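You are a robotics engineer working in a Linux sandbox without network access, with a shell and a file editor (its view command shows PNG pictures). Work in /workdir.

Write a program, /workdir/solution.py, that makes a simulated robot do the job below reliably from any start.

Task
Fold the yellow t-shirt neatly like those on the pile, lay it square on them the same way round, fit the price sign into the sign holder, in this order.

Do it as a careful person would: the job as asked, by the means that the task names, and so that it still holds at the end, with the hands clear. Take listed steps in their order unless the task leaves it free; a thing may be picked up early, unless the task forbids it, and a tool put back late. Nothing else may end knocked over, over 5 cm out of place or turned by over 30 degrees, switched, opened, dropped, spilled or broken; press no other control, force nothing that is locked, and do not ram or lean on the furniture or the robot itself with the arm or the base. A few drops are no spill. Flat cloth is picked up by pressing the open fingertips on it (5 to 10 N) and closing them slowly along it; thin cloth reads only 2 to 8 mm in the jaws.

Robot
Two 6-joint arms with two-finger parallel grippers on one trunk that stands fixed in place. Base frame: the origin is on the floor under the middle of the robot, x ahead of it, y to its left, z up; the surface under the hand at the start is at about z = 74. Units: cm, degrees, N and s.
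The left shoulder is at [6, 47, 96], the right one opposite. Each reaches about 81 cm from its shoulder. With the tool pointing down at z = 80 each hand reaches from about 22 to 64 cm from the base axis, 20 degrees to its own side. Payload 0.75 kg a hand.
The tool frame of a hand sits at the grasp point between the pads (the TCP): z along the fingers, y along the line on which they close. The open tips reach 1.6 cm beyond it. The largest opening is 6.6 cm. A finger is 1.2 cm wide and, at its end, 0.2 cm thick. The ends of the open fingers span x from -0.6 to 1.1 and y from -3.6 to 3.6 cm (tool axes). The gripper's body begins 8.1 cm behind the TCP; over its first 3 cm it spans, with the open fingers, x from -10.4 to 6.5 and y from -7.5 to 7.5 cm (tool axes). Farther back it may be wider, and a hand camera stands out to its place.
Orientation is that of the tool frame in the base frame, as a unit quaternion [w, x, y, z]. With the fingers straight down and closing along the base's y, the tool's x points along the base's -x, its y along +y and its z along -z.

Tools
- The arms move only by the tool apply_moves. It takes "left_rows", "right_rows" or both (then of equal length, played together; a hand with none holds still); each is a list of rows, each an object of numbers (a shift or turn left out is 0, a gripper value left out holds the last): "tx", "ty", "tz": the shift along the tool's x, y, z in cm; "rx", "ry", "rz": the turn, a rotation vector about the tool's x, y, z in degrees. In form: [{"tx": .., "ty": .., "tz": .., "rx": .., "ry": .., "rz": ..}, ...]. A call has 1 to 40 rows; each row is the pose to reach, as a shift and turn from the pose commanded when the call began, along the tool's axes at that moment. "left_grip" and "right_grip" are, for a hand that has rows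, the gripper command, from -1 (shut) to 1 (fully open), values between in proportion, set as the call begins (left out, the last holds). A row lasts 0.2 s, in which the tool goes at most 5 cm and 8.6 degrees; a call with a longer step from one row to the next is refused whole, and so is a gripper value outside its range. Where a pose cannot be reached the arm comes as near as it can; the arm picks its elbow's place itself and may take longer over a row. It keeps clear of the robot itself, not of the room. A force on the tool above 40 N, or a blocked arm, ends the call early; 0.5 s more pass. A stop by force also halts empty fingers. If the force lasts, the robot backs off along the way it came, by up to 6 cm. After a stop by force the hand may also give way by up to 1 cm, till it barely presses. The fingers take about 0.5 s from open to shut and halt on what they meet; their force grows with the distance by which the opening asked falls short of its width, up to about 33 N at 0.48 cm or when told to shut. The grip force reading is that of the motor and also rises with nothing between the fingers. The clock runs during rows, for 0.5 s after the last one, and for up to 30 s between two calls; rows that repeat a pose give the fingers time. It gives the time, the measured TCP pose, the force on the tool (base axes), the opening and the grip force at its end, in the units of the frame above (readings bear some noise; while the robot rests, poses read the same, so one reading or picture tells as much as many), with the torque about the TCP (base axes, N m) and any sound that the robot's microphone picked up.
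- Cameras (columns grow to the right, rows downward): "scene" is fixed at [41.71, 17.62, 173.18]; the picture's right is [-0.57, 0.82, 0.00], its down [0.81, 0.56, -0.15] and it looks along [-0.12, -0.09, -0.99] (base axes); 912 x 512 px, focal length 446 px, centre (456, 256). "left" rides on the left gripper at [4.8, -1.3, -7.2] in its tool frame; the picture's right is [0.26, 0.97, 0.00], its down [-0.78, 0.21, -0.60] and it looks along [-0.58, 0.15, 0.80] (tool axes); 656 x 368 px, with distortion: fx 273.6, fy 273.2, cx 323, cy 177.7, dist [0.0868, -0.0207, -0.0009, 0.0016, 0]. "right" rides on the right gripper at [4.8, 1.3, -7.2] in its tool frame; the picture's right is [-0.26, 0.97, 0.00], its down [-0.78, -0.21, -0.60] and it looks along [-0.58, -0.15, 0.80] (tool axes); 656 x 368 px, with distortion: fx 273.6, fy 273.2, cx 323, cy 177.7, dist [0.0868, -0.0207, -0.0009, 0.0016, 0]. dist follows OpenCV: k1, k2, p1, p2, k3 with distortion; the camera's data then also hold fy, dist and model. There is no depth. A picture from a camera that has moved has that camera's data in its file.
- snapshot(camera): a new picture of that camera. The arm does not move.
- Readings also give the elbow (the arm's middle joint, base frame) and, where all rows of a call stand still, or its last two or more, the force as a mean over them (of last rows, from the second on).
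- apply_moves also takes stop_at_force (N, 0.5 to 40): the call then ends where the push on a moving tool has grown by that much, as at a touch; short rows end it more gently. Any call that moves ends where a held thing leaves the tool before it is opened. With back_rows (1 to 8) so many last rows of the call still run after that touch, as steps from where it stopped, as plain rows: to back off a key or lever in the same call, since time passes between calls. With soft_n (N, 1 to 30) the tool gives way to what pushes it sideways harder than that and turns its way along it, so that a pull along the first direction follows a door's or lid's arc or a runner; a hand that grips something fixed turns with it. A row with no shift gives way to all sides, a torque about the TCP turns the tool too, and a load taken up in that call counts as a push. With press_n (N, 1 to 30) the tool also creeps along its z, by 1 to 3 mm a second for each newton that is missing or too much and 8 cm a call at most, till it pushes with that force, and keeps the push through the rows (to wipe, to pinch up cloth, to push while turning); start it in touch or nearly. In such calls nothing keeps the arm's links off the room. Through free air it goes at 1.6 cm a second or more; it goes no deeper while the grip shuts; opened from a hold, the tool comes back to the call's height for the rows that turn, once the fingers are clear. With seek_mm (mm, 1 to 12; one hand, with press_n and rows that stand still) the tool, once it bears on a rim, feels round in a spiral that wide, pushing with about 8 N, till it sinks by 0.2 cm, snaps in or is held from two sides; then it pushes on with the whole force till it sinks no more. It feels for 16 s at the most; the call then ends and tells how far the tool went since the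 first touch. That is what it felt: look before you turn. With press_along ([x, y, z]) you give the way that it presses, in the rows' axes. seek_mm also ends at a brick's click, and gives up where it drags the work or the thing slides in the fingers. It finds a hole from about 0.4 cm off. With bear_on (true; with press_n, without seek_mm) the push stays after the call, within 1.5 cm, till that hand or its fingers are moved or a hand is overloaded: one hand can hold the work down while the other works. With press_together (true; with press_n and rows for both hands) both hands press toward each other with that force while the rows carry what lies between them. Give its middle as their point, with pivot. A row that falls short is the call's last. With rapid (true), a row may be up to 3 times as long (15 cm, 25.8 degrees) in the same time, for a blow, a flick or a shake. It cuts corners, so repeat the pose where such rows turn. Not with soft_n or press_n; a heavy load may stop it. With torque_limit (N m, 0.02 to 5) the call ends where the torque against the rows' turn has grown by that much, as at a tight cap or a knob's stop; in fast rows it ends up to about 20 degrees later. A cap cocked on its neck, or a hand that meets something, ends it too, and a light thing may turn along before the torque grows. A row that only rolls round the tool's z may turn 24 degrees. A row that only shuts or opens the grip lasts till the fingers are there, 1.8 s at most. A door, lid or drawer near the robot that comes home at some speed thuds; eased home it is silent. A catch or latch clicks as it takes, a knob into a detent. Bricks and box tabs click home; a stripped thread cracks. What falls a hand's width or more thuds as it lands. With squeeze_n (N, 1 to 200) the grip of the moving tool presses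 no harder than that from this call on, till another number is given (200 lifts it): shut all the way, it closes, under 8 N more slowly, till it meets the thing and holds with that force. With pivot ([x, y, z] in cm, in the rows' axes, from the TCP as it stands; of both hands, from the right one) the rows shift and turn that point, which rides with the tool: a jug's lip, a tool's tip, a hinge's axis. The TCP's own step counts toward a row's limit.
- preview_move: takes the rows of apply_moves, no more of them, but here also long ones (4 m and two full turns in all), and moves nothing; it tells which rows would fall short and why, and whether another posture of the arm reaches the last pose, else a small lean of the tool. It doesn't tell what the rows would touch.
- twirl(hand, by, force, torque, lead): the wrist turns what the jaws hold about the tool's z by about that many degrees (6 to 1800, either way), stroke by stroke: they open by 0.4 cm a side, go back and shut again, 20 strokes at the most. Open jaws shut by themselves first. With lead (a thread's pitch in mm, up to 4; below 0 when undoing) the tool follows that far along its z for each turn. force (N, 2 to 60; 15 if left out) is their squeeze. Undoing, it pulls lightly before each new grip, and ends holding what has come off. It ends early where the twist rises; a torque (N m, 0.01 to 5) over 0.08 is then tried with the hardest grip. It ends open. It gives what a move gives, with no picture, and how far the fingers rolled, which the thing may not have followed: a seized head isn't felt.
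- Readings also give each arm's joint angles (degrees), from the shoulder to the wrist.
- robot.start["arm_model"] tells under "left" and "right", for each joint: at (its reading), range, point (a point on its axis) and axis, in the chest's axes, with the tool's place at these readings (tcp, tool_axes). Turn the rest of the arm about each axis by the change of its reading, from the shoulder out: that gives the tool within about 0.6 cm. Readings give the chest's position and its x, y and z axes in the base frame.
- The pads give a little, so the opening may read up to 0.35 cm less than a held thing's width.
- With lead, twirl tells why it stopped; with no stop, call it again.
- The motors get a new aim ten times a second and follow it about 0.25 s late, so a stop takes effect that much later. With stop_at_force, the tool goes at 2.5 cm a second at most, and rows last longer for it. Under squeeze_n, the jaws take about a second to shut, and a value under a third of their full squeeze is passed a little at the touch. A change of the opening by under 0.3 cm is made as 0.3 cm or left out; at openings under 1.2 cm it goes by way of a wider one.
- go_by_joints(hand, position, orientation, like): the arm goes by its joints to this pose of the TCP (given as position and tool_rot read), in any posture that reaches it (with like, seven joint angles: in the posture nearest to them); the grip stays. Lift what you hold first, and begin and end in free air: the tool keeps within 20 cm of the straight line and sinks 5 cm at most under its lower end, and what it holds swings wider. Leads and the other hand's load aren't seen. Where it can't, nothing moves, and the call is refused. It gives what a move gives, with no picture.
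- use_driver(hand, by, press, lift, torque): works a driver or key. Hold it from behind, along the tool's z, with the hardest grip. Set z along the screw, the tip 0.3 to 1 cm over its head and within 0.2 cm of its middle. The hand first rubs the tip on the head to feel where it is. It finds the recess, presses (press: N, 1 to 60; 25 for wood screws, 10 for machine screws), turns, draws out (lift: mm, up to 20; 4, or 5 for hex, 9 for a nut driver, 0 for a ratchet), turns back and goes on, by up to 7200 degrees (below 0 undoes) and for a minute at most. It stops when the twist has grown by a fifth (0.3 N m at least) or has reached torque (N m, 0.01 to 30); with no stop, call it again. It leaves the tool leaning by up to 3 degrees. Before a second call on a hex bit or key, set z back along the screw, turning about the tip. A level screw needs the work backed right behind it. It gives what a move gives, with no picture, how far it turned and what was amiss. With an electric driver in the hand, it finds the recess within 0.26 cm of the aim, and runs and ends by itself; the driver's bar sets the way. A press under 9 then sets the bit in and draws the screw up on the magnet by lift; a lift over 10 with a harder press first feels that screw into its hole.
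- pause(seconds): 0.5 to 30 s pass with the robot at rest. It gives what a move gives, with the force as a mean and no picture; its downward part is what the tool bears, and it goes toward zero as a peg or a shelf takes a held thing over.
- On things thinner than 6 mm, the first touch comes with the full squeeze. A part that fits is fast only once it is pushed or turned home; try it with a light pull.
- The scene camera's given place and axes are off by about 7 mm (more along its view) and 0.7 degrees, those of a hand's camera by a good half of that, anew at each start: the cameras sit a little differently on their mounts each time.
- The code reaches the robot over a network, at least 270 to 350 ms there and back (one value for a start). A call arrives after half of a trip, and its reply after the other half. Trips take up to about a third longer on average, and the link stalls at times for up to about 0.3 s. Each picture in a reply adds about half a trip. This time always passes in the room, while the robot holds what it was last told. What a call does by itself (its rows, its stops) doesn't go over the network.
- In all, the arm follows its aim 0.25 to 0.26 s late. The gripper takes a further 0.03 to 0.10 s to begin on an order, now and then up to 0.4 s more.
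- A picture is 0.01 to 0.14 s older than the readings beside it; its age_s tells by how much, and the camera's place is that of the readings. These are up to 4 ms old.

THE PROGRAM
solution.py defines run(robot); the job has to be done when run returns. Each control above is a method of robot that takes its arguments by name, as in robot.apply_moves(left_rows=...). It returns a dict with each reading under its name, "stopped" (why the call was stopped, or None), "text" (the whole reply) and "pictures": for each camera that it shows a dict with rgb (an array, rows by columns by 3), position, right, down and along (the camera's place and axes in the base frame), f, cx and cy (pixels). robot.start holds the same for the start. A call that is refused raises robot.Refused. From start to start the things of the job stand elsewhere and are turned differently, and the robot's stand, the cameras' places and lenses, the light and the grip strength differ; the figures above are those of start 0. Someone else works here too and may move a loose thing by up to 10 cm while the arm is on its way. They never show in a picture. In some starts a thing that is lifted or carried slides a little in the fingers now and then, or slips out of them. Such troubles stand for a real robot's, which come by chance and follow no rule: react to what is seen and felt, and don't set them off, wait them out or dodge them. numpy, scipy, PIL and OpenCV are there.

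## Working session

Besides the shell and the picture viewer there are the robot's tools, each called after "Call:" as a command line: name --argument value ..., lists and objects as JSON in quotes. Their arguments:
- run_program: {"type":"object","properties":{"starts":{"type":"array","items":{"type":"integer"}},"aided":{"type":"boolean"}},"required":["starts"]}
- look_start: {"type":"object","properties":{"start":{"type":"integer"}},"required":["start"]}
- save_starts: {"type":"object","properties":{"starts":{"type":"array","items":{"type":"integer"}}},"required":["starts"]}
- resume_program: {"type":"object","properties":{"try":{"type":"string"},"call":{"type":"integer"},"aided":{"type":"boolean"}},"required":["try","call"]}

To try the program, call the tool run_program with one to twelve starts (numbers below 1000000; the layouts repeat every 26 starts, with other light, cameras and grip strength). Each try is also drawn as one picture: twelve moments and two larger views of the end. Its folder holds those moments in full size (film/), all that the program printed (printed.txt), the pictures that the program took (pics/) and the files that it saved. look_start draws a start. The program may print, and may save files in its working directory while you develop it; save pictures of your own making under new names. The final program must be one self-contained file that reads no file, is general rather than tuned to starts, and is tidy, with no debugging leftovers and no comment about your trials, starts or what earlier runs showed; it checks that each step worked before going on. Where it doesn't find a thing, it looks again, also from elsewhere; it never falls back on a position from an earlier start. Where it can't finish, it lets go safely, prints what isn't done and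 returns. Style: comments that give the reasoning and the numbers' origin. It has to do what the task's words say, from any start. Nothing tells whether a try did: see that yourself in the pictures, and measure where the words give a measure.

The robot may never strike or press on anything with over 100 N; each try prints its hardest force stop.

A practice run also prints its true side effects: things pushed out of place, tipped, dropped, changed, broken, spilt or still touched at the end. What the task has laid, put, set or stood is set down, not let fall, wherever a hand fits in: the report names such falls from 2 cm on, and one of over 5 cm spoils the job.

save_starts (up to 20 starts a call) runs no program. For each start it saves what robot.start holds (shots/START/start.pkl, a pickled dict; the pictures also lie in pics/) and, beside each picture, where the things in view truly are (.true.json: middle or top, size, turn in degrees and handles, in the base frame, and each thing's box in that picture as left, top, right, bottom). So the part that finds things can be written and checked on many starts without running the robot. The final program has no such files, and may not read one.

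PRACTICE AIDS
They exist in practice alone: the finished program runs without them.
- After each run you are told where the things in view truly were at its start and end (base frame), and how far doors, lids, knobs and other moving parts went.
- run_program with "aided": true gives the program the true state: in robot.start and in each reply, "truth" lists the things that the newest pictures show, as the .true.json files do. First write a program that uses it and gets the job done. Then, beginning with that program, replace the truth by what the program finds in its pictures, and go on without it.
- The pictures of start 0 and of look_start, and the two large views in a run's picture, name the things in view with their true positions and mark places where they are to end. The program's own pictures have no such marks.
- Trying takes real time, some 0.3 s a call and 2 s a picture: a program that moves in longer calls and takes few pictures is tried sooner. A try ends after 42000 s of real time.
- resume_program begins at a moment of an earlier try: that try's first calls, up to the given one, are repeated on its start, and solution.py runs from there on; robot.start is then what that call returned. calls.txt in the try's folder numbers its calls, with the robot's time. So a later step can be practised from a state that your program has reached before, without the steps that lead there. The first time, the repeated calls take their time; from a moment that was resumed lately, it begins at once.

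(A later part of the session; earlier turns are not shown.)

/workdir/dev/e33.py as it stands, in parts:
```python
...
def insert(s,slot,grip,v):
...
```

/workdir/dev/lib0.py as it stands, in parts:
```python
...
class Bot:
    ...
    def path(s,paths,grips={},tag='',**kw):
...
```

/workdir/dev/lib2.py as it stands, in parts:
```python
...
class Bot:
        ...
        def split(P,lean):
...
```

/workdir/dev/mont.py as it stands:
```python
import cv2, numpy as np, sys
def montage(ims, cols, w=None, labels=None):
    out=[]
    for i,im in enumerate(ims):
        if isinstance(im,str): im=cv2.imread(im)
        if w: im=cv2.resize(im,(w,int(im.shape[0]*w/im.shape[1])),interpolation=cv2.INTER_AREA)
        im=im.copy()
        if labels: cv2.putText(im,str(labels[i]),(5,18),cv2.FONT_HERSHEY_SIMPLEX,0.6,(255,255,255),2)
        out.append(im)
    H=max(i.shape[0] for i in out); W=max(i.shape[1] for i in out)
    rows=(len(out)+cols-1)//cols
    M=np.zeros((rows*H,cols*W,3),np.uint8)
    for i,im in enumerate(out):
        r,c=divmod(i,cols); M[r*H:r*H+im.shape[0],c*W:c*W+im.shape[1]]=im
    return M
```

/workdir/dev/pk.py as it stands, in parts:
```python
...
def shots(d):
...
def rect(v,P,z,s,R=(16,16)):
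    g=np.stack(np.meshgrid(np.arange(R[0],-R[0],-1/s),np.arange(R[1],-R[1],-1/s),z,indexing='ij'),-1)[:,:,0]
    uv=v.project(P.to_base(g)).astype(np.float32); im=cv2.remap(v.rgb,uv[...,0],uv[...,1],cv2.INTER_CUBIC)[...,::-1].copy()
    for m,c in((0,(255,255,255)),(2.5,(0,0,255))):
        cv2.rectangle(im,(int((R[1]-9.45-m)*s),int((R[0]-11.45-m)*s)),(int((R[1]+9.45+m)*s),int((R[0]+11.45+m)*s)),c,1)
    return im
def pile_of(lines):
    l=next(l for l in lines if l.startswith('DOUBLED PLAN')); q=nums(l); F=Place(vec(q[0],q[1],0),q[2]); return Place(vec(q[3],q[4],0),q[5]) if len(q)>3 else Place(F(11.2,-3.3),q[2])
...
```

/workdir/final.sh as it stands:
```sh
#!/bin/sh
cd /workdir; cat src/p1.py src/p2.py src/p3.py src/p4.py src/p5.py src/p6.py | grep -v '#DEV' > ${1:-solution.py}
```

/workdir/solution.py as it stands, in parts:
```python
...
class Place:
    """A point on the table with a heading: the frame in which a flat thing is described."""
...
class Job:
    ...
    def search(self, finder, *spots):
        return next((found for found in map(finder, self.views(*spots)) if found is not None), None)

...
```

Call:
run_program --starts '[246,250,268,247,249,251,253,256,259,261,270,287]' --aided true

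```text
start 246: the program ran to its end; ended at 373 s after 201 calls; force stops 0; side effects: fair pile was pushed out of place; picture: runs/048_start246/film.png
truly, at the start (base frame, cm): yellow t-shirt middle [57.2, 28.2, 77.2], its own corners (two of the hem, then the upper outer ends) [[49.0, 27.2, 74.2], [56.0, 28.6, 74.2], [61.5, 17.6, 74.1], [51.9, 35.9, 74.1]], the middle of its top edge [64.8, 25.3, 74.5], 19% lying open; price sign middle [41.8, -19.0, 76.5], turned -71.0 degrees; sign holder top [33.5, -9.0, 74.6], turned -90.0 degrees; folded yellow t-shirt middle [62.5, -2.7, 77.1], turned -68.0 degrees; folded yellow t-shirt middle [62.2, -2.5, 75.0], turned -70.0 degrees; lacquer tin middle [41.0, -36.0, 77.1], turned 0.0 degrees
truly, at the end (base frame, cm): yellow t-shirt middle [55.2, -5.7, 79.5], its own corners (two of the hem, then the upper outer ends) [[67.1, -0.9, 78.3], [67.0, -11.3, 78.6], [47.9, -4.9, 80.3], [56.3, -8.6, 78.7]], the middle of its top edge [62.7, -5.6, 80.1], 26% lying open; price sign middle [41.8, -19.0, 76.5], turned -71.0 degrees; sign holder top [33.5, -9.0, 74.6], turned -90.0 degrees; lacquer tin middle [40.5, -56.0, 77.1], turned 0.0 degrees; striped napkin middle [45.9, 61.3, 76.5], its own corners [[38.1, 62.8, 74.1], [42.0, 55.0, 74.2], [41.5, 52.2, 74.1], [56.1, 65.6, 75.0]], 19% lying open; lacquer tin middle [42.0, -46.0, 77.1], turned 0.0 degrees; lacquer tin middle [41.0, -36.0, 77.1], turned 0.0 degrees

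start 250: the program ran to its end; ended at 355 s after 189 calls; force stops 0; side effects: none; picture: runs/048_start250/film.png
truly, at the start (base frame, cm): yellow t-shirt middle [57.1, 33.7, 77.2], its own corners (two of the hem, then the upper outer ends) [[49.6, 30.0, 74.2], [55.8, 33.7, 74.2], [64.6, 25.2, 74.1], [49.5, 39.2, 74.1]], the middle of its top edge [65.2, 33.6, 74.5], 19% lying open; price sign middle [32.4, -7.5, 76.5], turned -120.0 degrees; sign holder top [33.5, 1.0, 74.6], turned -90.0 degrees; folded yellow t-shirt middle [56.0, -2.8, 77.1], turned -91.0 degrees; folded yellow t-shirt middle [55.9, -2.7, 75.0], turned -94.0 degrees; lacquer tin middle [41.0, -26.0, 77.1], turned 0.0 degrees; lacquer tin middle [42.0, -36.0, 77.1], turned 0.0 degrees
truly, at the end (base frame, cm): yellow t-shirt middle [54.1, -6.6, 79.7], its own corners (two of the hem, then the upper outer ends) [[68.1, -7.6, 77.6], [65.7, -13.7, 76.4], [56.5, -5.0, 79.2], [48.8, -6.3, 78.2]], the middle of its top edge [56.9, -5.5, 80.2], 26% lying open; price sign middle [32.4, -7.4, 76.5], turned -121.0 degrees; sign holder top [33.5, 1.0, 74.6], turned -90.0 degrees; lacquer tin middle [40.5, -46.0, 77.1], turned 0.0 degrees; striped napkin middle [45.9, 71.3, 76.5], its own corners [[38.0, 72.8, 74.1], [42.0, 65.0, 74.2], [41.5, 62.3, 74.1], [56.0, 75.6, 75.0]], 19% lying open; lacquer tin middle [42.0, -36.0, 77.1], turned 0.0 degrees
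Not done: fold; the folded shirt's print is not to be seen.

start 268: the program ran to its end; ended at 384 s after 201 calls; force stops 0; side effects: none; picture: runs/048_start268/film.png
truly, at the start (base frame, cm): yellow t-shirt middle [55.2, 25.8, 77.2], its own corners (two of the hem, then the upper outer ends) [[47.1, 23.6, 74.2], [53.9, 26.0, 74.2], [60.9, 15.9, 74.1], [48.8, 32.6, 74.1]], the middle of its top edge [63.1, 24.0, 74.5], 19% lying open; price sign middle [31.2, -22.5, 76.5], turned -103.0 degrees; sign holder top [33.5, -14.0, 74.6], turned -90.0 degrees; folded yellow t-shirt middle [50.3, -16.3, 77.1], turned -74.0 degrees; folded yellow t-shirt middle [50.1, -15.5, 75.0], turned -77.0 degrees; lacquer tin middle [41.0, -41.0, 77.1], turned 0.0 degrees
truly, at the end (base frame, cm): yellow t-shirt middle [47.2, -11.6, 79.6], its own corners (two of the hem, then the upper outer ends) [[59.3, -9.4, 78.3], [58.7, -13.2, 78.3], [38.3, -12.8, 79.3], [45.6, -10.2, 79.0]], the middle of its top edge [54.7, -12.5, 79.6], 26% lying open; price sign middle [31.2, -22.5, 76.5], turned -103.0 degrees; sign holder top [33.5, -14.0, 74.6], turned -90.0 degrees; lacquer tin middle [40.5, -61.0, 77.1], turned 0.0 degrees; lacquer tin middle [42.0, -51.0, 77.1], turned 0.0 degrees; striped napkin middle [45.9, 56.3, 76.5], its own corners [[38.1, 57.8, 74.1], [42.0, 50.0, 74.2], [41.5, 47.2, 74.1], [56.1, 60.6, 75.0]], 19% lying open; lacquer tin middle [41.0, -41.0, 77.1], turned 0.0 degrees

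start 247: the program ran to its end; ended at 559 s after 271 calls; force stops 0; side effects: fair pile was pushed out of place; picture: runs/048_start247/film.png
truly, at the start (base frame, cm): yellow t-shirt middle [61.2, 29.7, 77.2], its own corners (two of the hem, then the upper outer ends) [[52.9, 30.2, 74.2], [60.0, 30.4, 74.2], [63.5, 18.5, 74.1], [57.3, 38.2, 74.1]], the middle of its top edge [68.2, 25.5, 74.5], 19% lying open; price sign middle [45.5, -14.4, 76.5], turned -102.0 degrees; sign holder top [38.5, -4.0, 74.6], turned -90.0 degrees; folded yellow t-shirt middle [59.2, 3.4, 77.1], turned -117.0 degrees; folded yellow t-shirt middle [59.0, 4.3, 75.0], turned -119.0 degrees; lacquer tin middle [46.0, -31.0, 77.1], turned 0.0 degrees
truly, at the end (base frame, cm): yellow t-shirt middle [52.2, -1.6, 77.8], its own corners (two of the hem, then the upper outer ends) [[54.1, -6.7, 78.3], [53.7, -19.2, 74.2], [65.0, -17.3, 77.3], [56.4, 16.3, 76.3]], the middle of its top edge [62.8, 6.7, 74.2], 46% lying open; price sign middle [34.1, -16.2, 76.5], turned -89.0 degrees; sign holder top [38.5, -4.0, 74.6], turned -90.0 degrees; lacquer tin middle [45.5, -51.0, 77.1], turned 0.0 degrees; striped napkin middle [50.9, 66.3, 76.5], its own corners [[43.1, 67.8, 74.1], [47.1, 60.0, 74.2], [46.5, 57.2, 74.1], [61.1, 70.6, 75.0]], 19% lying open; lacquer tin middle [47.0, -41.0, 77.1], turned 0.0 degrees
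Not done: fold; the shirt does not lie neatly doubled.

start 249: the program ran to its end; ended at 368 s after 194 calls; force stops 0; side effects: fair pile was pushed out of place; picture: runs/048_start249/film.png
truly, at the start (base frame, cm): yellow t-shirt middle [53.2, 30.0, 77.2], its own corners (two of the hem, then the upper outer ends) [[45.1, 32.1, 74.2], [52.2, 30.9, 74.2], [53.3, 18.6, 74.1], [51.0, 39.1, 74.1]], the middle of its top edge [59.2, 24.6, 74.5], 19% lying open; price sign middle [52.0, -11.2, 76.5], turned -58.0 degrees; sign holder top [38.5, 1.0, 74.6], turned -90.0 degrees; lacquer tin middle [46.0, -26.0, 77.1], turned 0.0 degrees; lacquer tin middle [47.0, -36.0, 77.1], turned 0.0 degrees
truly, at the end (base frame, cm): yellow t-shirt middle [57.5, -5.7, 79.6], its own corners (two of the hem, then the upper outer ends) [[69.4, -6.5, 78.3], [63.2, -10.4, 78.3], [60.1, -1.6, 80.3], [56.9, -4.2, 78.3]], the middle of its top edge [67.3, -7.6, 79.2], 25% lying open; price sign middle [34.4, -10.0, 76.5], turned -90.0 degrees; sign holder top [38.5, 1.0, 74.6], turned -90.0 degrees; lacquer tin middle [45.5, -46.0, 77.1], turned 0.0 degrees; striped napkin middle [50.9, 71.3, 76.5], its own corners [[43.0, 72.8, 74.1], [47.0, 65.0, 74.2], [46.5, 62.3, 74.1], [61.0, 75.6, 75.0]], 19% lying open; lacquer tin middle [47.0, -36.0, 77.1], turned 0.0 degrees

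start 251: the program ran to its end; ended at 445 s after 233 calls; force stops 0; side effects: fair pile was pushed out of place; picture: runs/048_start251/film.png
truly, at the start (base frame, cm): yellow t-shirt middle [64.7, 35.2, 77.2], its own corners (two of the hem, then the upper outer ends) [[57.7, 30.7, 74.2], [63.3, 35.1, 74.2], [73.1, 27.6, 74.1], [56.5, 39.8, 74.1]], the middle of its top edge [72.8, 36.0, 74.5], 19% lying open; price sign middle [47.5, -8.2, 76.5], turned -71.0 degrees; sign holder top [43.5, -4.0, 74.6], turned -90.0 degrees; lacquer tin middle [51.0, -31.0, 77.1], turned 0.0 degrees; folded yellow t-shirt middle [65.8, -3.8, 77.1], turned -95.0 degrees; folded yellow t-shirt middle [65.6, -3.9, 75.0], turned -98.0 degrees; lacquer tin middle [52.0, -41.0, 77.1], turned 0.0 degrees
truly, at the end (base frame, cm): yellow t-shirt middle [58.0, -6.2, 79.9], its own corners (two of the hem, then the upper outer ends) [[65.3, -9.2, 79.2], [66.9, -9.0, 78.6], [59.5, -5.4, 81.3], [62.3, -4.6, 78.5]], the middle of its top edge [68.6, -6.3, 78.5], 23% lying open; price sign middle [40.5, -15.1, 76.5], turned -91.0 degrees; sign holder top [43.5, -4.0, 74.6], turned -90.0 degrees; lacquer tin middle [50.5, -51.0, 77.1], turned 0.0 degrees; striped napkin middle [55.9, 66.3, 76.5], its own corners [[48.1, 67.8, 74.1], [52.1, 60.0, 74.2], [51.5, 57.2, 74.1], [66.1, 70.6, 75.0]], 19% lying open; lacquer tin middle [52.0, -41.0, 77.1], turned 0.0 degrees

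start 253: the program ran to its end; ended at 407 s after 226 calls; force stops 1, the hardest at 50 N; side effects: fair pile was pushed out of place; picture: runs/048_start253/film.png
truly, at the start (base frame, cm): yellow t-shirt middle [60.5, 17.2, 77.2], its own corners (two of the hem, then the upper outer ends) [[52.3, 16.2, 74.2], [59.3, 17.6, 74.2], [64.7, 6.6, 74.1], [55.3, 24.9, 74.1]], the middle of its top edge [68.1, 14.2, 74.5], 19% lying open; price sign middle [34.6, -15.6, 76.5], turned -66.0 degrees; sign holder top [38.5, -14.0, 74.6], turned -90.0 degrees; folded yellow t-shirt middle [57.5, -16.0, 77.1], turned -83.0 degrees; folded yellow t-shirt middle [57.5, -15.3, 75.0], turned -86.0 degrees; lacquer tin middle [46.0, -41.0, 77.1], turned 0.0 degrees
truly, at the end (base frame, cm): yellow t-shirt middle [53.7, -8.0, 79.5], its own corners (two of the hem, then the upper outer ends) [[61.6, -7.0, 78.3], [64.7, -14.6, 78.8], [56.6, -5.2, 79.9], [56.9, -10.9, 78.3]], the middle of its top edge [64.5, -8.2, 78.4], 27% lying open; price sign middle [34.6, -15.6, 76.5], turned -66.0 degrees; sign holder top [38.5, -14.0, 74.6], turned -90.0 degrees; lacquer tin middle [45.5, -61.0, 77.1], turned 0.0 degrees; lacquer tin middle [47.0, -51.0, 77.1], turned 0.0 degrees; striped napkin middle [50.9, 56.3, 76.5], its own corners [[43.0, 57.8, 74.1], [47.0, 50.0, 74.2], [46.5, 47.3, 74.1], [61.0, 60.6, 75.0]], 19% lying open; lacquer tin middle [46.0, -41.0, 77.1], turned 0.0 degrees

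start 256: the program ran to its end; ended at 413 s after 208 calls; force stops 0; side effects: none; picture: runs/048_start256/film.png
truly, at the start (base frame, cm): yellow t-shirt middle [62.4, 34.2, 77.2], its own corners (two of the hem, then the upper outer ends) [[54.2, 35.8, 74.2], [61.3, 35.0, 74.2], [63.1, 22.8, 74.1], [59.7, 43.2, 74.1]], the middle of its top edge [68.7, 29.1, 74.5], 19% lying open; price sign middle [34.7, -16.5, 76.5], turned -102.0 degrees; sign holder top [38.5, -4.0, 74.6], turned -90.0 degrees; folded yellow t-shirt middle [60.7, -5.4, 77.1], turned -97.0 degrees; folded yellow t-shirt middle [60.5, -5.7, 75.0], turned -100.0 degrees; lacquer tin middle [46.0, -31.0, 77.1], turned 0.0 degrees; lacquer tin middle [47.0, -41.0, 77.1], turned 0.0 degrees
truly, at the end (base frame, cm): yellow t-shirt middle [56.8, -5.1, 79.4], its own corners (two of the hem, then the upper outer ends) [[66.5, -3.9, 78.3], [66.5, -11.7, 78.3], [59.4, -1.1, 79.1], [57.6, -6.7, 78.8]], the middle of its top edge [67.4, -7.3, 78.8], 27% lying open; price sign middle [34.7, -16.5, 76.5], turned -102.0 degrees; sign holder top [38.5, -4.0, 74.6], turned -90.0 degrees; lacquer tin middle [45.5, -51.0, 77.1], turned 0.0 degrees; striped napkin middle [50.9, 66.3, 76.5], its own corners [[43.0, 67.8, 74.1], [47.0, 60.0, 74.2], [46.5, 57.3, 74.1], [61.0, 70.6, 75.0]], 19% lying open; lacquer tin middle [47.0, -41.0, 77.1], turned 0.0 degrees

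start 259: the program ran to its end; ended at 511 s after 264 calls; force stops 0; side effects: fair pile was pushed out of place; picture: runs/048_start259/film.png
truly, at the start (base frame, cm): yellow t-shirt middle [57.1, 24.5, 77.2], its own corners (two of the hem, then the upper outer ends) [[48.9, 25.7, 74.2], [56.0, 25.3, 74.2], [58.5, 13.2, 74.1], [54.0, 33.3, 74.1]], the middle of its top edge [63.7, 19.8, 74.5], 19% lying open; price sign middle [46.6, -17.8, 76.5], turned -70.0 degrees; sign holder top [43.5, -4.0, 74.6], turned -90.0 degrees; lacquer tin middle [51.0, -31.0, 77.1], turned 0.0 degrees; folded yellow t-shirt middle [64.4, -1.7, 77.1], turned -67.0 degrees; folded yellow t-shirt middle [64.1, -1.4, 75.0], turned -70.0 degrees
truly, at the end (base frame, cm): yellow t-shirt middle [55.9, -5.5, 79.6], its own corners (two of the hem, then the upper outer ends) [[62.9, -6.6, 78.3], [66.8, -5.7, 78.3], [57.1, -1.9, 80.0], [58.8, 0.6, 78.5]], the middle of its top edge [66.6, -3.3, 78.6], 25% lying open; price sign middle [40.9, -15.0, 76.5], turned -87.0 degrees; sign holder top [43.5, -4.0, 74.6], turned -90.0 degrees; lacquer tin middle [50.5, -51.0, 77.1], turned 0.0 degrees; striped napkin middle [55.9, 66.3, 76.5], its own corners [[48.0, 67.8, 74.1], [52.0, 60.0, 74.2], [51.5, 57.3, 74.1], [66.0, 70.6, 75.0]], 19% lying open; lacquer tin middle [52.0, -41.0, 77.1], turned 0.0 degrees

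start 261: the program ran to its end; ended at 457 s after 239 calls; force stops 0; side effects: none; picture: runs/048_start261/film.png
truly, at the start (base frame, cm): yellow t-shirt middle [54.6, 22.5, 77.2], its own corners (two of the hem, then the upper outer ends) [[46.5, 24.6, 74.2], [53.6, 23.4, 74.2], [54.7, 11.1, 74.1], [52.4, 31.6, 74.1]], the middle of its top edge [60.6, 17.1, 74.5], 19% lying open; price sign middle [40.5, -13.0, 76.5], turned -100.0 degrees; sign holder top [38.5, -4.0, 74.6], turned -90.0 degrees; folded yellow t-shirt middle [57.2, -1.8, 77.1], turned -76.0 degrees; lacquer tin middle [46.0, -31.0, 77.1], turned 0.0 degrees; folded yellow t-shirt middle [57.1, -0.9, 75.0], turned -78.0 degrees; lacquer tin middle [47.0, -41.0, 77.1], turned 0.0 degrees
truly, at the end (base frame, cm): yellow t-shirt middle [54.4, -5.5, 79.3], its own corners (two of the hem, then the upper outer ends) [[65.1, 0.8, 78.3], [65.6, -9.1, 78.3], [52.8, -3.5, 79.1], [54.1, -6.8, 78.7]], the middle of its top edge [64.4, -4.0, 78.7], 29% lying open; price sign middle [34.7, -16.2, 76.5], turned -86.0 degrees; sign holder top [38.5, -4.0, 74.6], turned -90.0 degrees; lacquer tin middle [45.5, -51.0, 77.1], turned 0.0 degrees; striped napkin middle [50.9, 66.3, 76.5], its own corners [[43.0, 67.8, 74.1], [47.0, 60.0, 74.2], [46.5, 57.3, 74.1], [61.0, 70.6, 75.0]], 19% lying open; lacquer tin middle [47.0, -41.0, 77.1], turned 0.0 degrees

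start 270: the program ran to its end; ended at 436 s after 224 calls; force stops 0; side effects: none; picture: runs/048_start270/film.png
truly, at the start (base frame, cm): yellow t-shirt middle [62.5, 32.0, 77.2], its own corners (two of the hem, then the upper outer ends) [[54.5, 29.6, 74.2], [61.1, 32.2, 74.2], [68.5, 22.3, 74.1], [55.9, 38.7, 74.1]], the middle of its top edge [70.5, 30.5, 74.5], 19% lying open; price sign middle [38.0, -10.9, 76.5], turned -93.0 degrees; sign holder top [38.5, -4.0, 74.6], turned -90.0 degrees; folded yellow t-shirt middle [55.5, -2.1, 77.1], turned -68.0 degrees; folded yellow t-shirt middle [55.2, -1.8, 75.0], turned -70.0 degrees; lacquer tin middle [46.0, -31.0, 77.1], turned 0.0 degrees; lacquer tin middle [47.0, -41.0, 77.1], turned 0.0 degrees
truly, at the end (base frame, cm): yellow t-shirt middle [54.3, -2.5, 79.2], its own corners (two of the hem, then the upper outer ends) [[61.4, -0.4, 78.3], [67.3, -8.0, 77.2], [57.1, 0.8, 79.7], [54.2, -5.0, 78.3]], the middle of its top edge [64.4, 0.4, 78.8], 28% lying open; price sign middle [38.0, -10.9, 76.5], turned -93.0 degrees; sign holder top [38.5, -4.0, 74.6], turned -90.0 degrees; lacquer tin middle [45.5, -51.0, 77.1], turned 0.0 degrees; striped napkin middle [50.9, 66.3, 76.5], its own corners [[43.0, 67.8, 74.1], [47.0, 60.0, 74.2], [46.5, 57.3, 74.1], [61.0, 70.6, 75.0]], 19% lying open; lacquer tin middle [47.0, -41.0, 77.1], turned 0.0 degrees
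Not done: square; the shirt does not lie neatly folded and square on the pile.

start 287: the program ran to its end; ended at 481 s after 256 calls; force stops 0; side effects: none; picture: runs/048_start287/film.png
truly, at the start (base frame, cm): yellow t-shirt middle [54.6, 22.5, 77.2], its own corners (two of the hem, then the upper outer ends) [[46.5, 24.6, 74.2], [53.6, 23.4, 74.2], [54.7, 11.1, 74.1], [52.4, 31.6, 74.1]], the middle of its top edge [60.6, 17.1, 74.5], 19% lying open; price sign middle [40.5, -13.0, 76.5], turned -100.0 degrees; sign holder top [38.5, -4.0, 74.6], turned -90.0 degrees; folded yellow t-shirt middle [57.2, -1.8, 77.1], turned -76.0 degrees; folded yellow t-shirt middle [57.1, -0.9, 75.0], turned -78.0 degrees; lacquer tin middle [46.0, -31.0, 77.1], turned 0.0 degrees; lacquer tin middle [47.0, -41.0, 77.1], turned 0.0 degrees
truly, at the end (base frame, cm): yellow t-shirt middle [55.1, -3.9, 77.4], its own corners (two of the hem, then the upper outer ends) [[66.3, 9.8, 74.4], [67.4, -13.6, 74.2], [53.8, -17.6, 74.4], [54.0, 13.8, 74.2]], the middle of its top edge [63.9, -2.3, 79.8], 45% lying open; price sign middle [34.4, -15.7, 76.5], turned -88.0 degrees; sign holder top [38.5, -4.0, 74.6], turned -90.0 degrees; lacquer tin middle [45.5, -51.0, 77.1], turned 0.0 degrees; striped napkin middle [50.9, 66.3, 76.5], its own corners [[43.0, 67.8, 74.1], [47.0, 60.0, 74.2], [46.5, 57.3, 74.1], [61.0, 70.6, 75.0]], 19% lying open; lacquer tin middle [47.0, -41.0, 77.1], turned 0.0 degrees
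Not done: fold; the fingers get no hold of the cloth.
Not done: square; the shirt does not lie neatly folded and square on the pile.
```

```bash
cd /workdir; ./final.sh /tmp/cand.py; for n in 246 250 268 247 249 251 253 256 259 261 270 287; do echo == $n; grep -E '^(FLAT \(|FORCED|SLEEVE|DOUBLED \(|TROUBLE|Trace|HEM|PACKET|SPOIL|SLIP|COLLAR)' runs/048_start$n/log.txt | cut -c1-130 | uniq; done
```

```text
== 246
FLAT (51.8 22.2 h-20.0) (28.9 29.9 h-21.9) 0.82 0.69091284 1.0 [26.    1.19 27.25  2.91]
FORCED flat
SLEEVE left 384 [ 0.  21.5 74.7]
SLEEVE right 27 [ -4.  -15.5  74.7]
FLAT (51.8 22.2 h-20.0) (32.3 27.0 h-12.5) 0.92 0.6792716 0.95 [26.4  -0.31 27.49  1.49]
DOUBLED (45.3 -4.1 h9.8) (44.9 -5.2 h8.5) [-0.53 -0.98] -2.13 1.0 0.81395084
DOUBLED (45.3 -4.1 h9.8) (44.9 -5.1 h8.5) [-0.53 -0.97] -2.13 1.0 0.8154545
COLLAR [2.6 2.4] 0.003
HEM 25.94 4.94 0.28 [-2.32 -0.32  6.17]
PACKET [-2.08 -0.56] -11.66 0.6550155
PACKET [0.42 0.63] -10.12 0.2861231
PACKET [0.11 0.15] -5.1 0.26880243
PACKET [0.08 0.09] -5.72 0.264838
SPOIL (-1.3, 1.5, 8)
PACKET [-0.24  1.16] -1.18 0.26387304
== 250
FLAT (55.0 21.0 h-45.0) (38.4 37.8 h-50.0) 1.0 0.66146857 1.0 [26.44  1.54 27.72  3.28]
FORCED flat
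SLEEVE left 384 [ 0.5 21.5 74.7]
SLEEVE right 74 [ -4.5 -18.5  74.7]
FLAT (55.0 21.0 h-45.0) (39.2 36.1 h-44.0) 1.0 0.6302252 1.0 [26.15 -0.26 27.17  1.68]
DOUBLED (43.5 -1.9 h-1.4) (40.8 -2.1 h-8.4) [-2.71 -0.23] -11.64 1.0 0.3209176
SLEEVE left 384 [-4.5 19.  74.7]
SLEEVE right 0 None
DOUBLED (43.5 -1.9 h-1.4) (40.8 -2.1 h-8.4) [-2.71 -0.23] -11.66 1.0 0.31716308
COLLAR [-2.6 -1.4] 0.005
HEM 32.75 10.25 0.47 [-2.05  0.31  8.35]
PACKET [-5.94  0.65] 13.46 0.7045531
PACKET [-1.51  1.88] 6.7 0.4098645
PACKET [0.22 0.85] -7.74 0.19666831
PACKET [-0.88  3.13] 27.74 0.247287
TROUBLE the folded shirt's print is not to be seen
PACKET [0.17 0.96] -5.93 0.20714249
== 268
FLAT (51.8 18.2 h-20.0) (30.2 26.6 h-21.5) 1.0 0.6647 1.0 [25.85  0.27 27.09  2.05]
FORCED flat
SLEEVE left 384 [ 0.  21.5 74.7]
SLEEVE right 30 [ -5.  -16.   74.7]
FLAT (51.8 18.2 h-20.0) (32.2 25.5 h-17.6) 1.0 0.6668644 1.0 [26.15  0.24 27.1   2.16]
DOUBLED (36.7 -9.8 h10.1) (36.2 -10.3 h12.3) [-0.61 -0.43] 3.64 1.0 0.44113874
DOUBLED (36.7 -9.8 h10.1) (36.2 -10.3 h12.2) [-0.63 -0.42] 3.46 1.0 0.44300917
COLLAR [2.8 2.8] 0.008
HEM 21.12 6.62 0.23 [-2.09 -0.63  7.1 ]
PACKET [-1.76  1.14] 4.39 0.23870851
PACKET [-2.66  4.04] 22.21 0.43294594
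PACKET [-0.93 -1.39] -11.59 0.47196043
PACKET [0.14 0.57] -1.0 0.46833137
PACKET [0.13 0.46] -1.51 0.46237695
SPOIL (1.8, -1.2, -9)
PACKET [1.16 0.25] -4.96 0.47918367
== 247
FLAT (51.8 14.0 h-65.0) (44.2 33.3 h-86.0) 1.0 0.43956807 0.95 None
FLAT (51.8 14.0 h-65.0) (47.8 33.6 h-86.5) 0.83 0.34470302 0.95 None
SLEEVE left 342 [-0.  20.  74.7]
SLEEVE right 128 [ -1.5 -21.5  74.7]
FLAT (51.8 14.0 h-65.0) (44.4 33.9 h-81.0) 1.0 0.38371855 0.95 None
FLAT (51.8 14.0 h-65.0) (48.5 33.6 h-86.6) 0.87 0.33334684 0.95 None
SLEEVE left 342 [ 0.  21.  74.7]
SLEEVE right 128 [  0.  -21.5  74.7]
FLAT (51.8 14.0 h-65.0) (45.8 32.0 h-82.7) 1.0 0.4041309 0.9 None
FLAT (51.8 14.0 h-65.0) (48.3 32.5 h-83.4) 0.9 0.3468848 0.95 None
SLEEVE left 342 [ 0.5 21.  74.7]
SLEEVE right 128 [  0.  -21.5  74.7]
FLAT (51.8 14.0 h-65.0) (45.4 31.9 h-79.6) 1.0 0.40982032 0.9 None
FLAT (51.8 14.0 h-65.0) (48.7 31.9 h-82.4) 0.94 0.34093714 0.9 None
SLEEVE left 342 [-0.  21.5 74.7]
SLEEVE right 128 [  0.  -21.5  74.7]
FLAT (51.8 14.0 h-65.0) (46.6 30.3 h-80.2) 1.0 0.4183609 0.9 None
FLAT (51.8 14.0 h-65.0) (46.6 30.2 h-80.2) 0.86 0.41214937 0.95 None
SLEEVE left 342 [-0.  21.5 74.7]
SLEEVE right 128 [  0.5 -21.5  74.7]
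FLAT (51.8 14.0 h-65.0) (48.1 29.6 h-82.6) 1.0 0.44757038 0.95 [30.67 -1.59 33.05 -0.32]
DOUBLED (45.3 -0.7 h-8.4) (44.0 3.0 h5.2) [-1.92  3.52] 22.6 1.0 0.007690241
DOUBLED (45.3 -0.7 h-8.4) (44.4 5.1 h-3.7) [-1.74  5.65] 7.78 1.0 0.0
TROUBLE the shirt does not lie neatly doubled
PACKET [-1.58  3.06] -30.03 0.011357059
== 249
FLAT (55.8 20.1 h-50.0) (42.2 37.6 h-53.7) 1.0 0.74962234 0.95 [25.75  1.21 26.94  2.88]
DOUBLED (45.3 -0.9 h-5.4) (44.2 1.0 h-8.4) [-1.25  1.74] -5.0 1.0 0.68371195
FORCED doubled
SLEEVE left 384 [-0.  19.5 74.7]
SLEEVE right 0 None
DOUBLED (45.3 -0.9 h-5.4) (44.7 0.6 h-5.1) [-0.79  1.41] 0.58 1.0 0.6796567
COLLAR [-0.4 -0.4] 0.064
HEM 21.56 5.12 0.4 [-2.24 -0.01  6.56]
PACKET [-0.38 -0.33] -3.77 0.68960375
PACKET [-0.34 -0.16] -1.89 0.688863
SPOIL (1.8, -1.2, -9)
PACKET [ 1.05 -0.96] -4.8 0.55138826
== 251
FLAT (60.0 17.0 h-45.0) (44.3 33.1 h-49.6) 1.0 0.6894776 0.95 [25.5   1.31 26.7   2.99]
DOUBLED (48.7 -3.5 h-4.1) (48.0 -2.1 h-4.6) [-0.86  1.43] -0.85 1.0 0.6640706
FORCED doubled
SLEEVE left 384 [-0.  19.  74.7]
SLEEVE right 98 [ -1.  -16.5  74.7]
FLAT (60.0 17.0 h-45.0) (43.1 32.9 h-44.2) 1.0 0.54080397 1.0 [26.59  0.5  27.08  2.66]
DOUBLED (48.7 -3.5 h-4.1) (48.2 -2.7 h-5.2) [-0.59  0.82] -1.78 1.0 0.68316644
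DOUBLED (48.7 -3.5 h-4.1) (48.2 -2.7 h-5.2) [-0.59  0.83] -1.84 1.0 0.68293387
COLLAR [-0.2  0.6] 0.054
HEM 19.12 4.38 0.31 [-2.21 -0.06  6.16]
PACKET [ 0.73 -0.62] -4.53 0.703936
PACKET [ 0.73 -0.62] -4.5 0.7029015
SPOIL (-1.3, 1.5, 8)
PACKET [0.74 1.25] -0.38 0.5516543
== 253
FLAT (55.8 16.1 h-50.0) (40.0 33.9 h-55.4) 1.0 0.6865354 1.0 [26.25  1.73 27.23  3.38]
DOUBLED (43.1 -6.0 h5.1) (42.5 -4.1 h4.9) [-0.43  1.96] -0.22 1.0 0.6840853
FORCED doubled
SLEEVE left 384 [-1.5 21.  74.7]
SLEEVE right 336 [  1.  -16.5  74.7]
FLAT (55.8 16.1 h-50.0) (42.9 35.9 h-56.6) 1.0 0.67591864 1.0 None
DOUBLED (43.1 -6.0 h5.1) (43.1 -4.2 h3.4) [0.14 1.81] -2.71 1.0 0.700122
DOUBLED (43.1 -6.0 h5.1) (43.1 -4.2 h3.4) [0.14 1.81] -2.78 1.0 0.70044154
COLLAR [ 0.  -0.4] 0.065
HEM 9.31 0.56 0.4 [-2.2 -0.4  6.3]
PACKET [0.07 0.11] -3.77 0.69288194
PACKET [0.08 0.06] -4.71 0.6881011
SPOIL (1.8, -1.2, -9)
PACKET [ 0.79 -0.51] -6.43 0.5737773
PACKET [ 0.99 -0.14] -9.11 0.45726216
PACKET [ 0.49 -0.17] -8.67 0.39136893
== 256
FLAT (54.2 17.0 h-60.0) (43.2 37.4 h-64.8) 1.0 0.6504348 0.95 [25.55  1.61 26.81  3.4 ]
DOUBLED (47.0 -0.9 h-7.0) (47.3 0.6 h-8.1) [0.14 1.5 ] -1.94 1.0 0.76748127
FORCED doubled
SLEEVE left 384 [-1.5 21.5 74.7]
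SLEEVE right 226 [ -1.  -18.   74.7]
FLAT (54.2 17.0 h-60.0) (44.1 37.5 h-66.5) 0.99 0.6177377 1.0 None
DOUBLED (47.0 -0.9 h-7.0) (46.9 0.1 h-9.2) [-0.16  0.9 ] -3.74 1.0 0.7712882
DOUBLED (47.0 -0.9 h-7.0) (47.0 0.1 h-9.3) [-0.16  0.91] -3.82 1.0 0.77598083
COLLAR [-0.  -0.2] 0.041
HEM 0.0 0.0 0.39 [-2.15  0.27  6.25]
PACKET [0.65 0.34] -1.67 0.73888606
PACKET [0.65 0.35] -1.56 0.7406419
SPOIL (1.8, -1.2, -9)
PACKET [ 1.25 -0.06] -1.19 0.630374
== 259
FLAT (60.0 17.0 h-45.0) (45.2 32.9 h-47.5) 1.0 0.6428259 1.0 [25.71  0.22 26.81  1.9 ]
DOUBLED (47.8 -3.9 h7.7) (47.6 -4.6 h6.4) [-0.32 -0.62] -2.19 1.0 0.71834177
FORCED doubled
SLEEVE left 384 [-0.  17.5 74.7]
SLEEVE right 202 [ -1.  -18.5  74.7]
FLAT (60.0 17.0 h-45.0) (44.7 33.7 h-46.4) 1.0 0.63055795 1.0 None
DOUBLED (47.8 -3.9 h7.7) (47.1 -4.9 h8.5) [-0.85 -0.85] 1.33 1.0 0.704033
DOUBLED (47.8 -3.9 h7.7) (47.1 -4.9 h8.5) [-0.86 -0.85] 1.31 1.0 0.7044235
COLLAR [-0.2  0.8] 0.055
HEM 23.44 2.5 0.3 [-2.23 -0.63  5.83]
PACKET [0.64 0.32] 0.5 0.69003034
PACKET [0.64 0.32] 0.44 0.6922067
SPOIL (1.8, -1.2, -9)
PACKET [1.66 0.17] -4.88 0.53450346
PACKET [ 0.47 -0.22] -6.31 0.4623531
PACKET [-0.54  0.07] 3.59 0.5641997
== 261
FLAT (56.8 18.1 h-50.0) (44.6 35.1 h-53.3) 0.94 0.7610735 0.95 [26.02  1.3  27.22  3.01]
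DOUBLED (44.7 -3.6 h10.8) (43.7 -2.9 h10.3) [-0.91  0.91] -0.76 1.0 0.720497
FORCED doubled
SLEEVE left 384 [ 0.  18.  74.7]
SLEEVE right 292 [ -1.  -19.   74.7]
FLAT (56.8 18.1 h-50.0) (43.5 34.5 h-49.8) 0.96 0.62277365 1.0 None
DOUBLED (44.7 -3.6 h10.8) (44.1 -3.4 h10.2) [-0.54  0.36] -0.97 1.0 0.72868305
DOUBLED (44.7 -3.6 h10.8) (44.1 -3.4 h10.2) [-0.55  0.37] -0.98 1.0 0.7202632
COLLAR [0.  0.2] 0.066
HEM 24.62 5.31 0.36 [-2.03 -0.78  6.08]
PACKET [1.25 0.31] 0.68 0.6613628
PACKET [1.06 0.26] 1.43 0.6686294
SPOIL (1.8, -1.2, -9)
PACKET [2.27 0.72] 1.11 0.5744424
PACKET [0.02 0.04] 0.6 0.5264036
== 270
FLAT (54.6 21.1 h-55.0) (41.8 40.4 h-60.4) 1.0 0.6820776 1.0 [26.76  1.16 27.91  2.87]
DOUBLED (43.7 -3.3 h22.5) (42.3 -2.9 h21.8) [-1.19  0.86] -1.2 1.0 0.7307059
FORCED doubled
SLEEVE left 384 [-0.5 19.5 74.7]
SLEEVE right 336 [ -0.  -18.   74.7]
FLAT (54.6 21.1 h-55.0) (41.4 41.5 h-62.4) 1.0 0.6412492 1.0 [26.78  1.2  27.22  3.08]
DOUBLED (43.7 -3.3 h22.5) (42.7 -2.9 h20.6) [-0.82  0.74] -3.17 1.0 0.7378325
DOUBLED (43.7 -3.3 h22.5) (42.7 -2.9 h20.6) [-0.82  0.74] -3.17 1.0 0.7404969
COLLAR [0. 0.] 0.068
HEM 19.81 1.75 0.38 [-2.1  -0.94  6.07]
PACKET [-1.73 -0.01] -0.07 0.6389406
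PACKET [0.76 0.84] -1.41 0.5530558
PACKET [0.78 0.92] -1.58 0.5251945
SPOIL (1.8, -1.2, -9)
PACKET [2.1  0.63] -3.49 0.5984426
PACKET [0.88 0.05] -7.88 0.49393585
PACKET [ 0.34 -0.23] -10.21 0.3938785
TROUBLE the shirt does not lie neatly folded and square on the pile
== 287
FLAT (55.6 17.1 h-55.0) (45.2 35.9 h-62.2) 1.0 0.7337156 1.0 None
DOUBLED (43.8 -3.2 h8.8) (42.4 -3.8 h8.7) [-1.49 -0.36] -0.06 1.0 0.65314907
FORCED doubled
SLEEVE left 384 [-1.5 17.  74.7]
SLEEVE right 285 [  0.  -18.5  74.7]
FLAT (55.6 17.1 h-55.0) (45.1 36.3 h-59.6) 0.99 0.6593738 1.0 None
DOUBLED (43.8 -3.2 h8.8) (42.2 -1.6 h9.0) [-1.36  1.81] 0.45 1.0 0.59233767
DOUBLED (43.8 -3.2 h8.8) (42.2 -1.7 h9.4) [-1.36  1.72] 1.09 1.0 0.60163033
COLLAR [-0.6  0.6] 0.063
TROUBLE the fingers get no hold of the cloth
PACKET [1.12 6.83] -7.41 0.56170857
SPOIL (1.8, -1.2, -9)
PACKET [1.56 5.23] -10.69 0.5234856
PACKET [ 0.69 -0.2 ] -11.1 0.4600336
PACKET [0.25 0.58] -4.18 0.3725582
TROUBLE the shirt does not lie neatly folded and square on the pile
```

```bash
cd /workdir; cp keep/solution_047.py solution.py; cat > dev/seq.py <<'E'
"""seq.py run "starts" pattern scale cols [flat]: all pictures at matching log lines"""
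import sys; sys.path.insert(0,'/workdir/dev')
from pk import *
L=[]; s=float(sys.argv[4])
for n in sys.argv[2].split():
    lines,get=shots(f'/workdir/runs/{sys.argv[1]}_start{n}'); P=pile_of(lines)
    hits=[l for l in lines if re.search(sys.argv[3],l)]
    for k,l in enumerate(hits[:int(sys.argv[6]) if len(sys.argv)>6 else 99]):
        v=get(sys.argv[3],k)
        if l.startswith('FLAT'): im=rect(v,Place(P(3,22),P.heading),74.5,s*16/36,(36,36))
        elif l.startswith('DOUBLED'): im=rect(v,Place(P(0,3),P.heading),78,s*16/23,(23,23))
        else: im=rect(v,P,79.8,s,(16,16))
        L.append((cv2.resize(im,(int(32*s),)*2),n+' '+l[:13]))
cv2.imwrite('/workdir/view/a.jpg',montage([a for a,_ in L],int(sys.argv[5]),None,[b for _,b in L]))
E
python3 dev/seq.py 048 "246 250 268" '^(FLAT \(|COLLAR|STATE laid)' 12 4; cp view/a.jpg view/b.jpg; python3 dev/seq.py 048 "249 251 253 256 259 261 270" '^STATE (laid|spoilt|last)' 9 6
```

```text
(no output)
```

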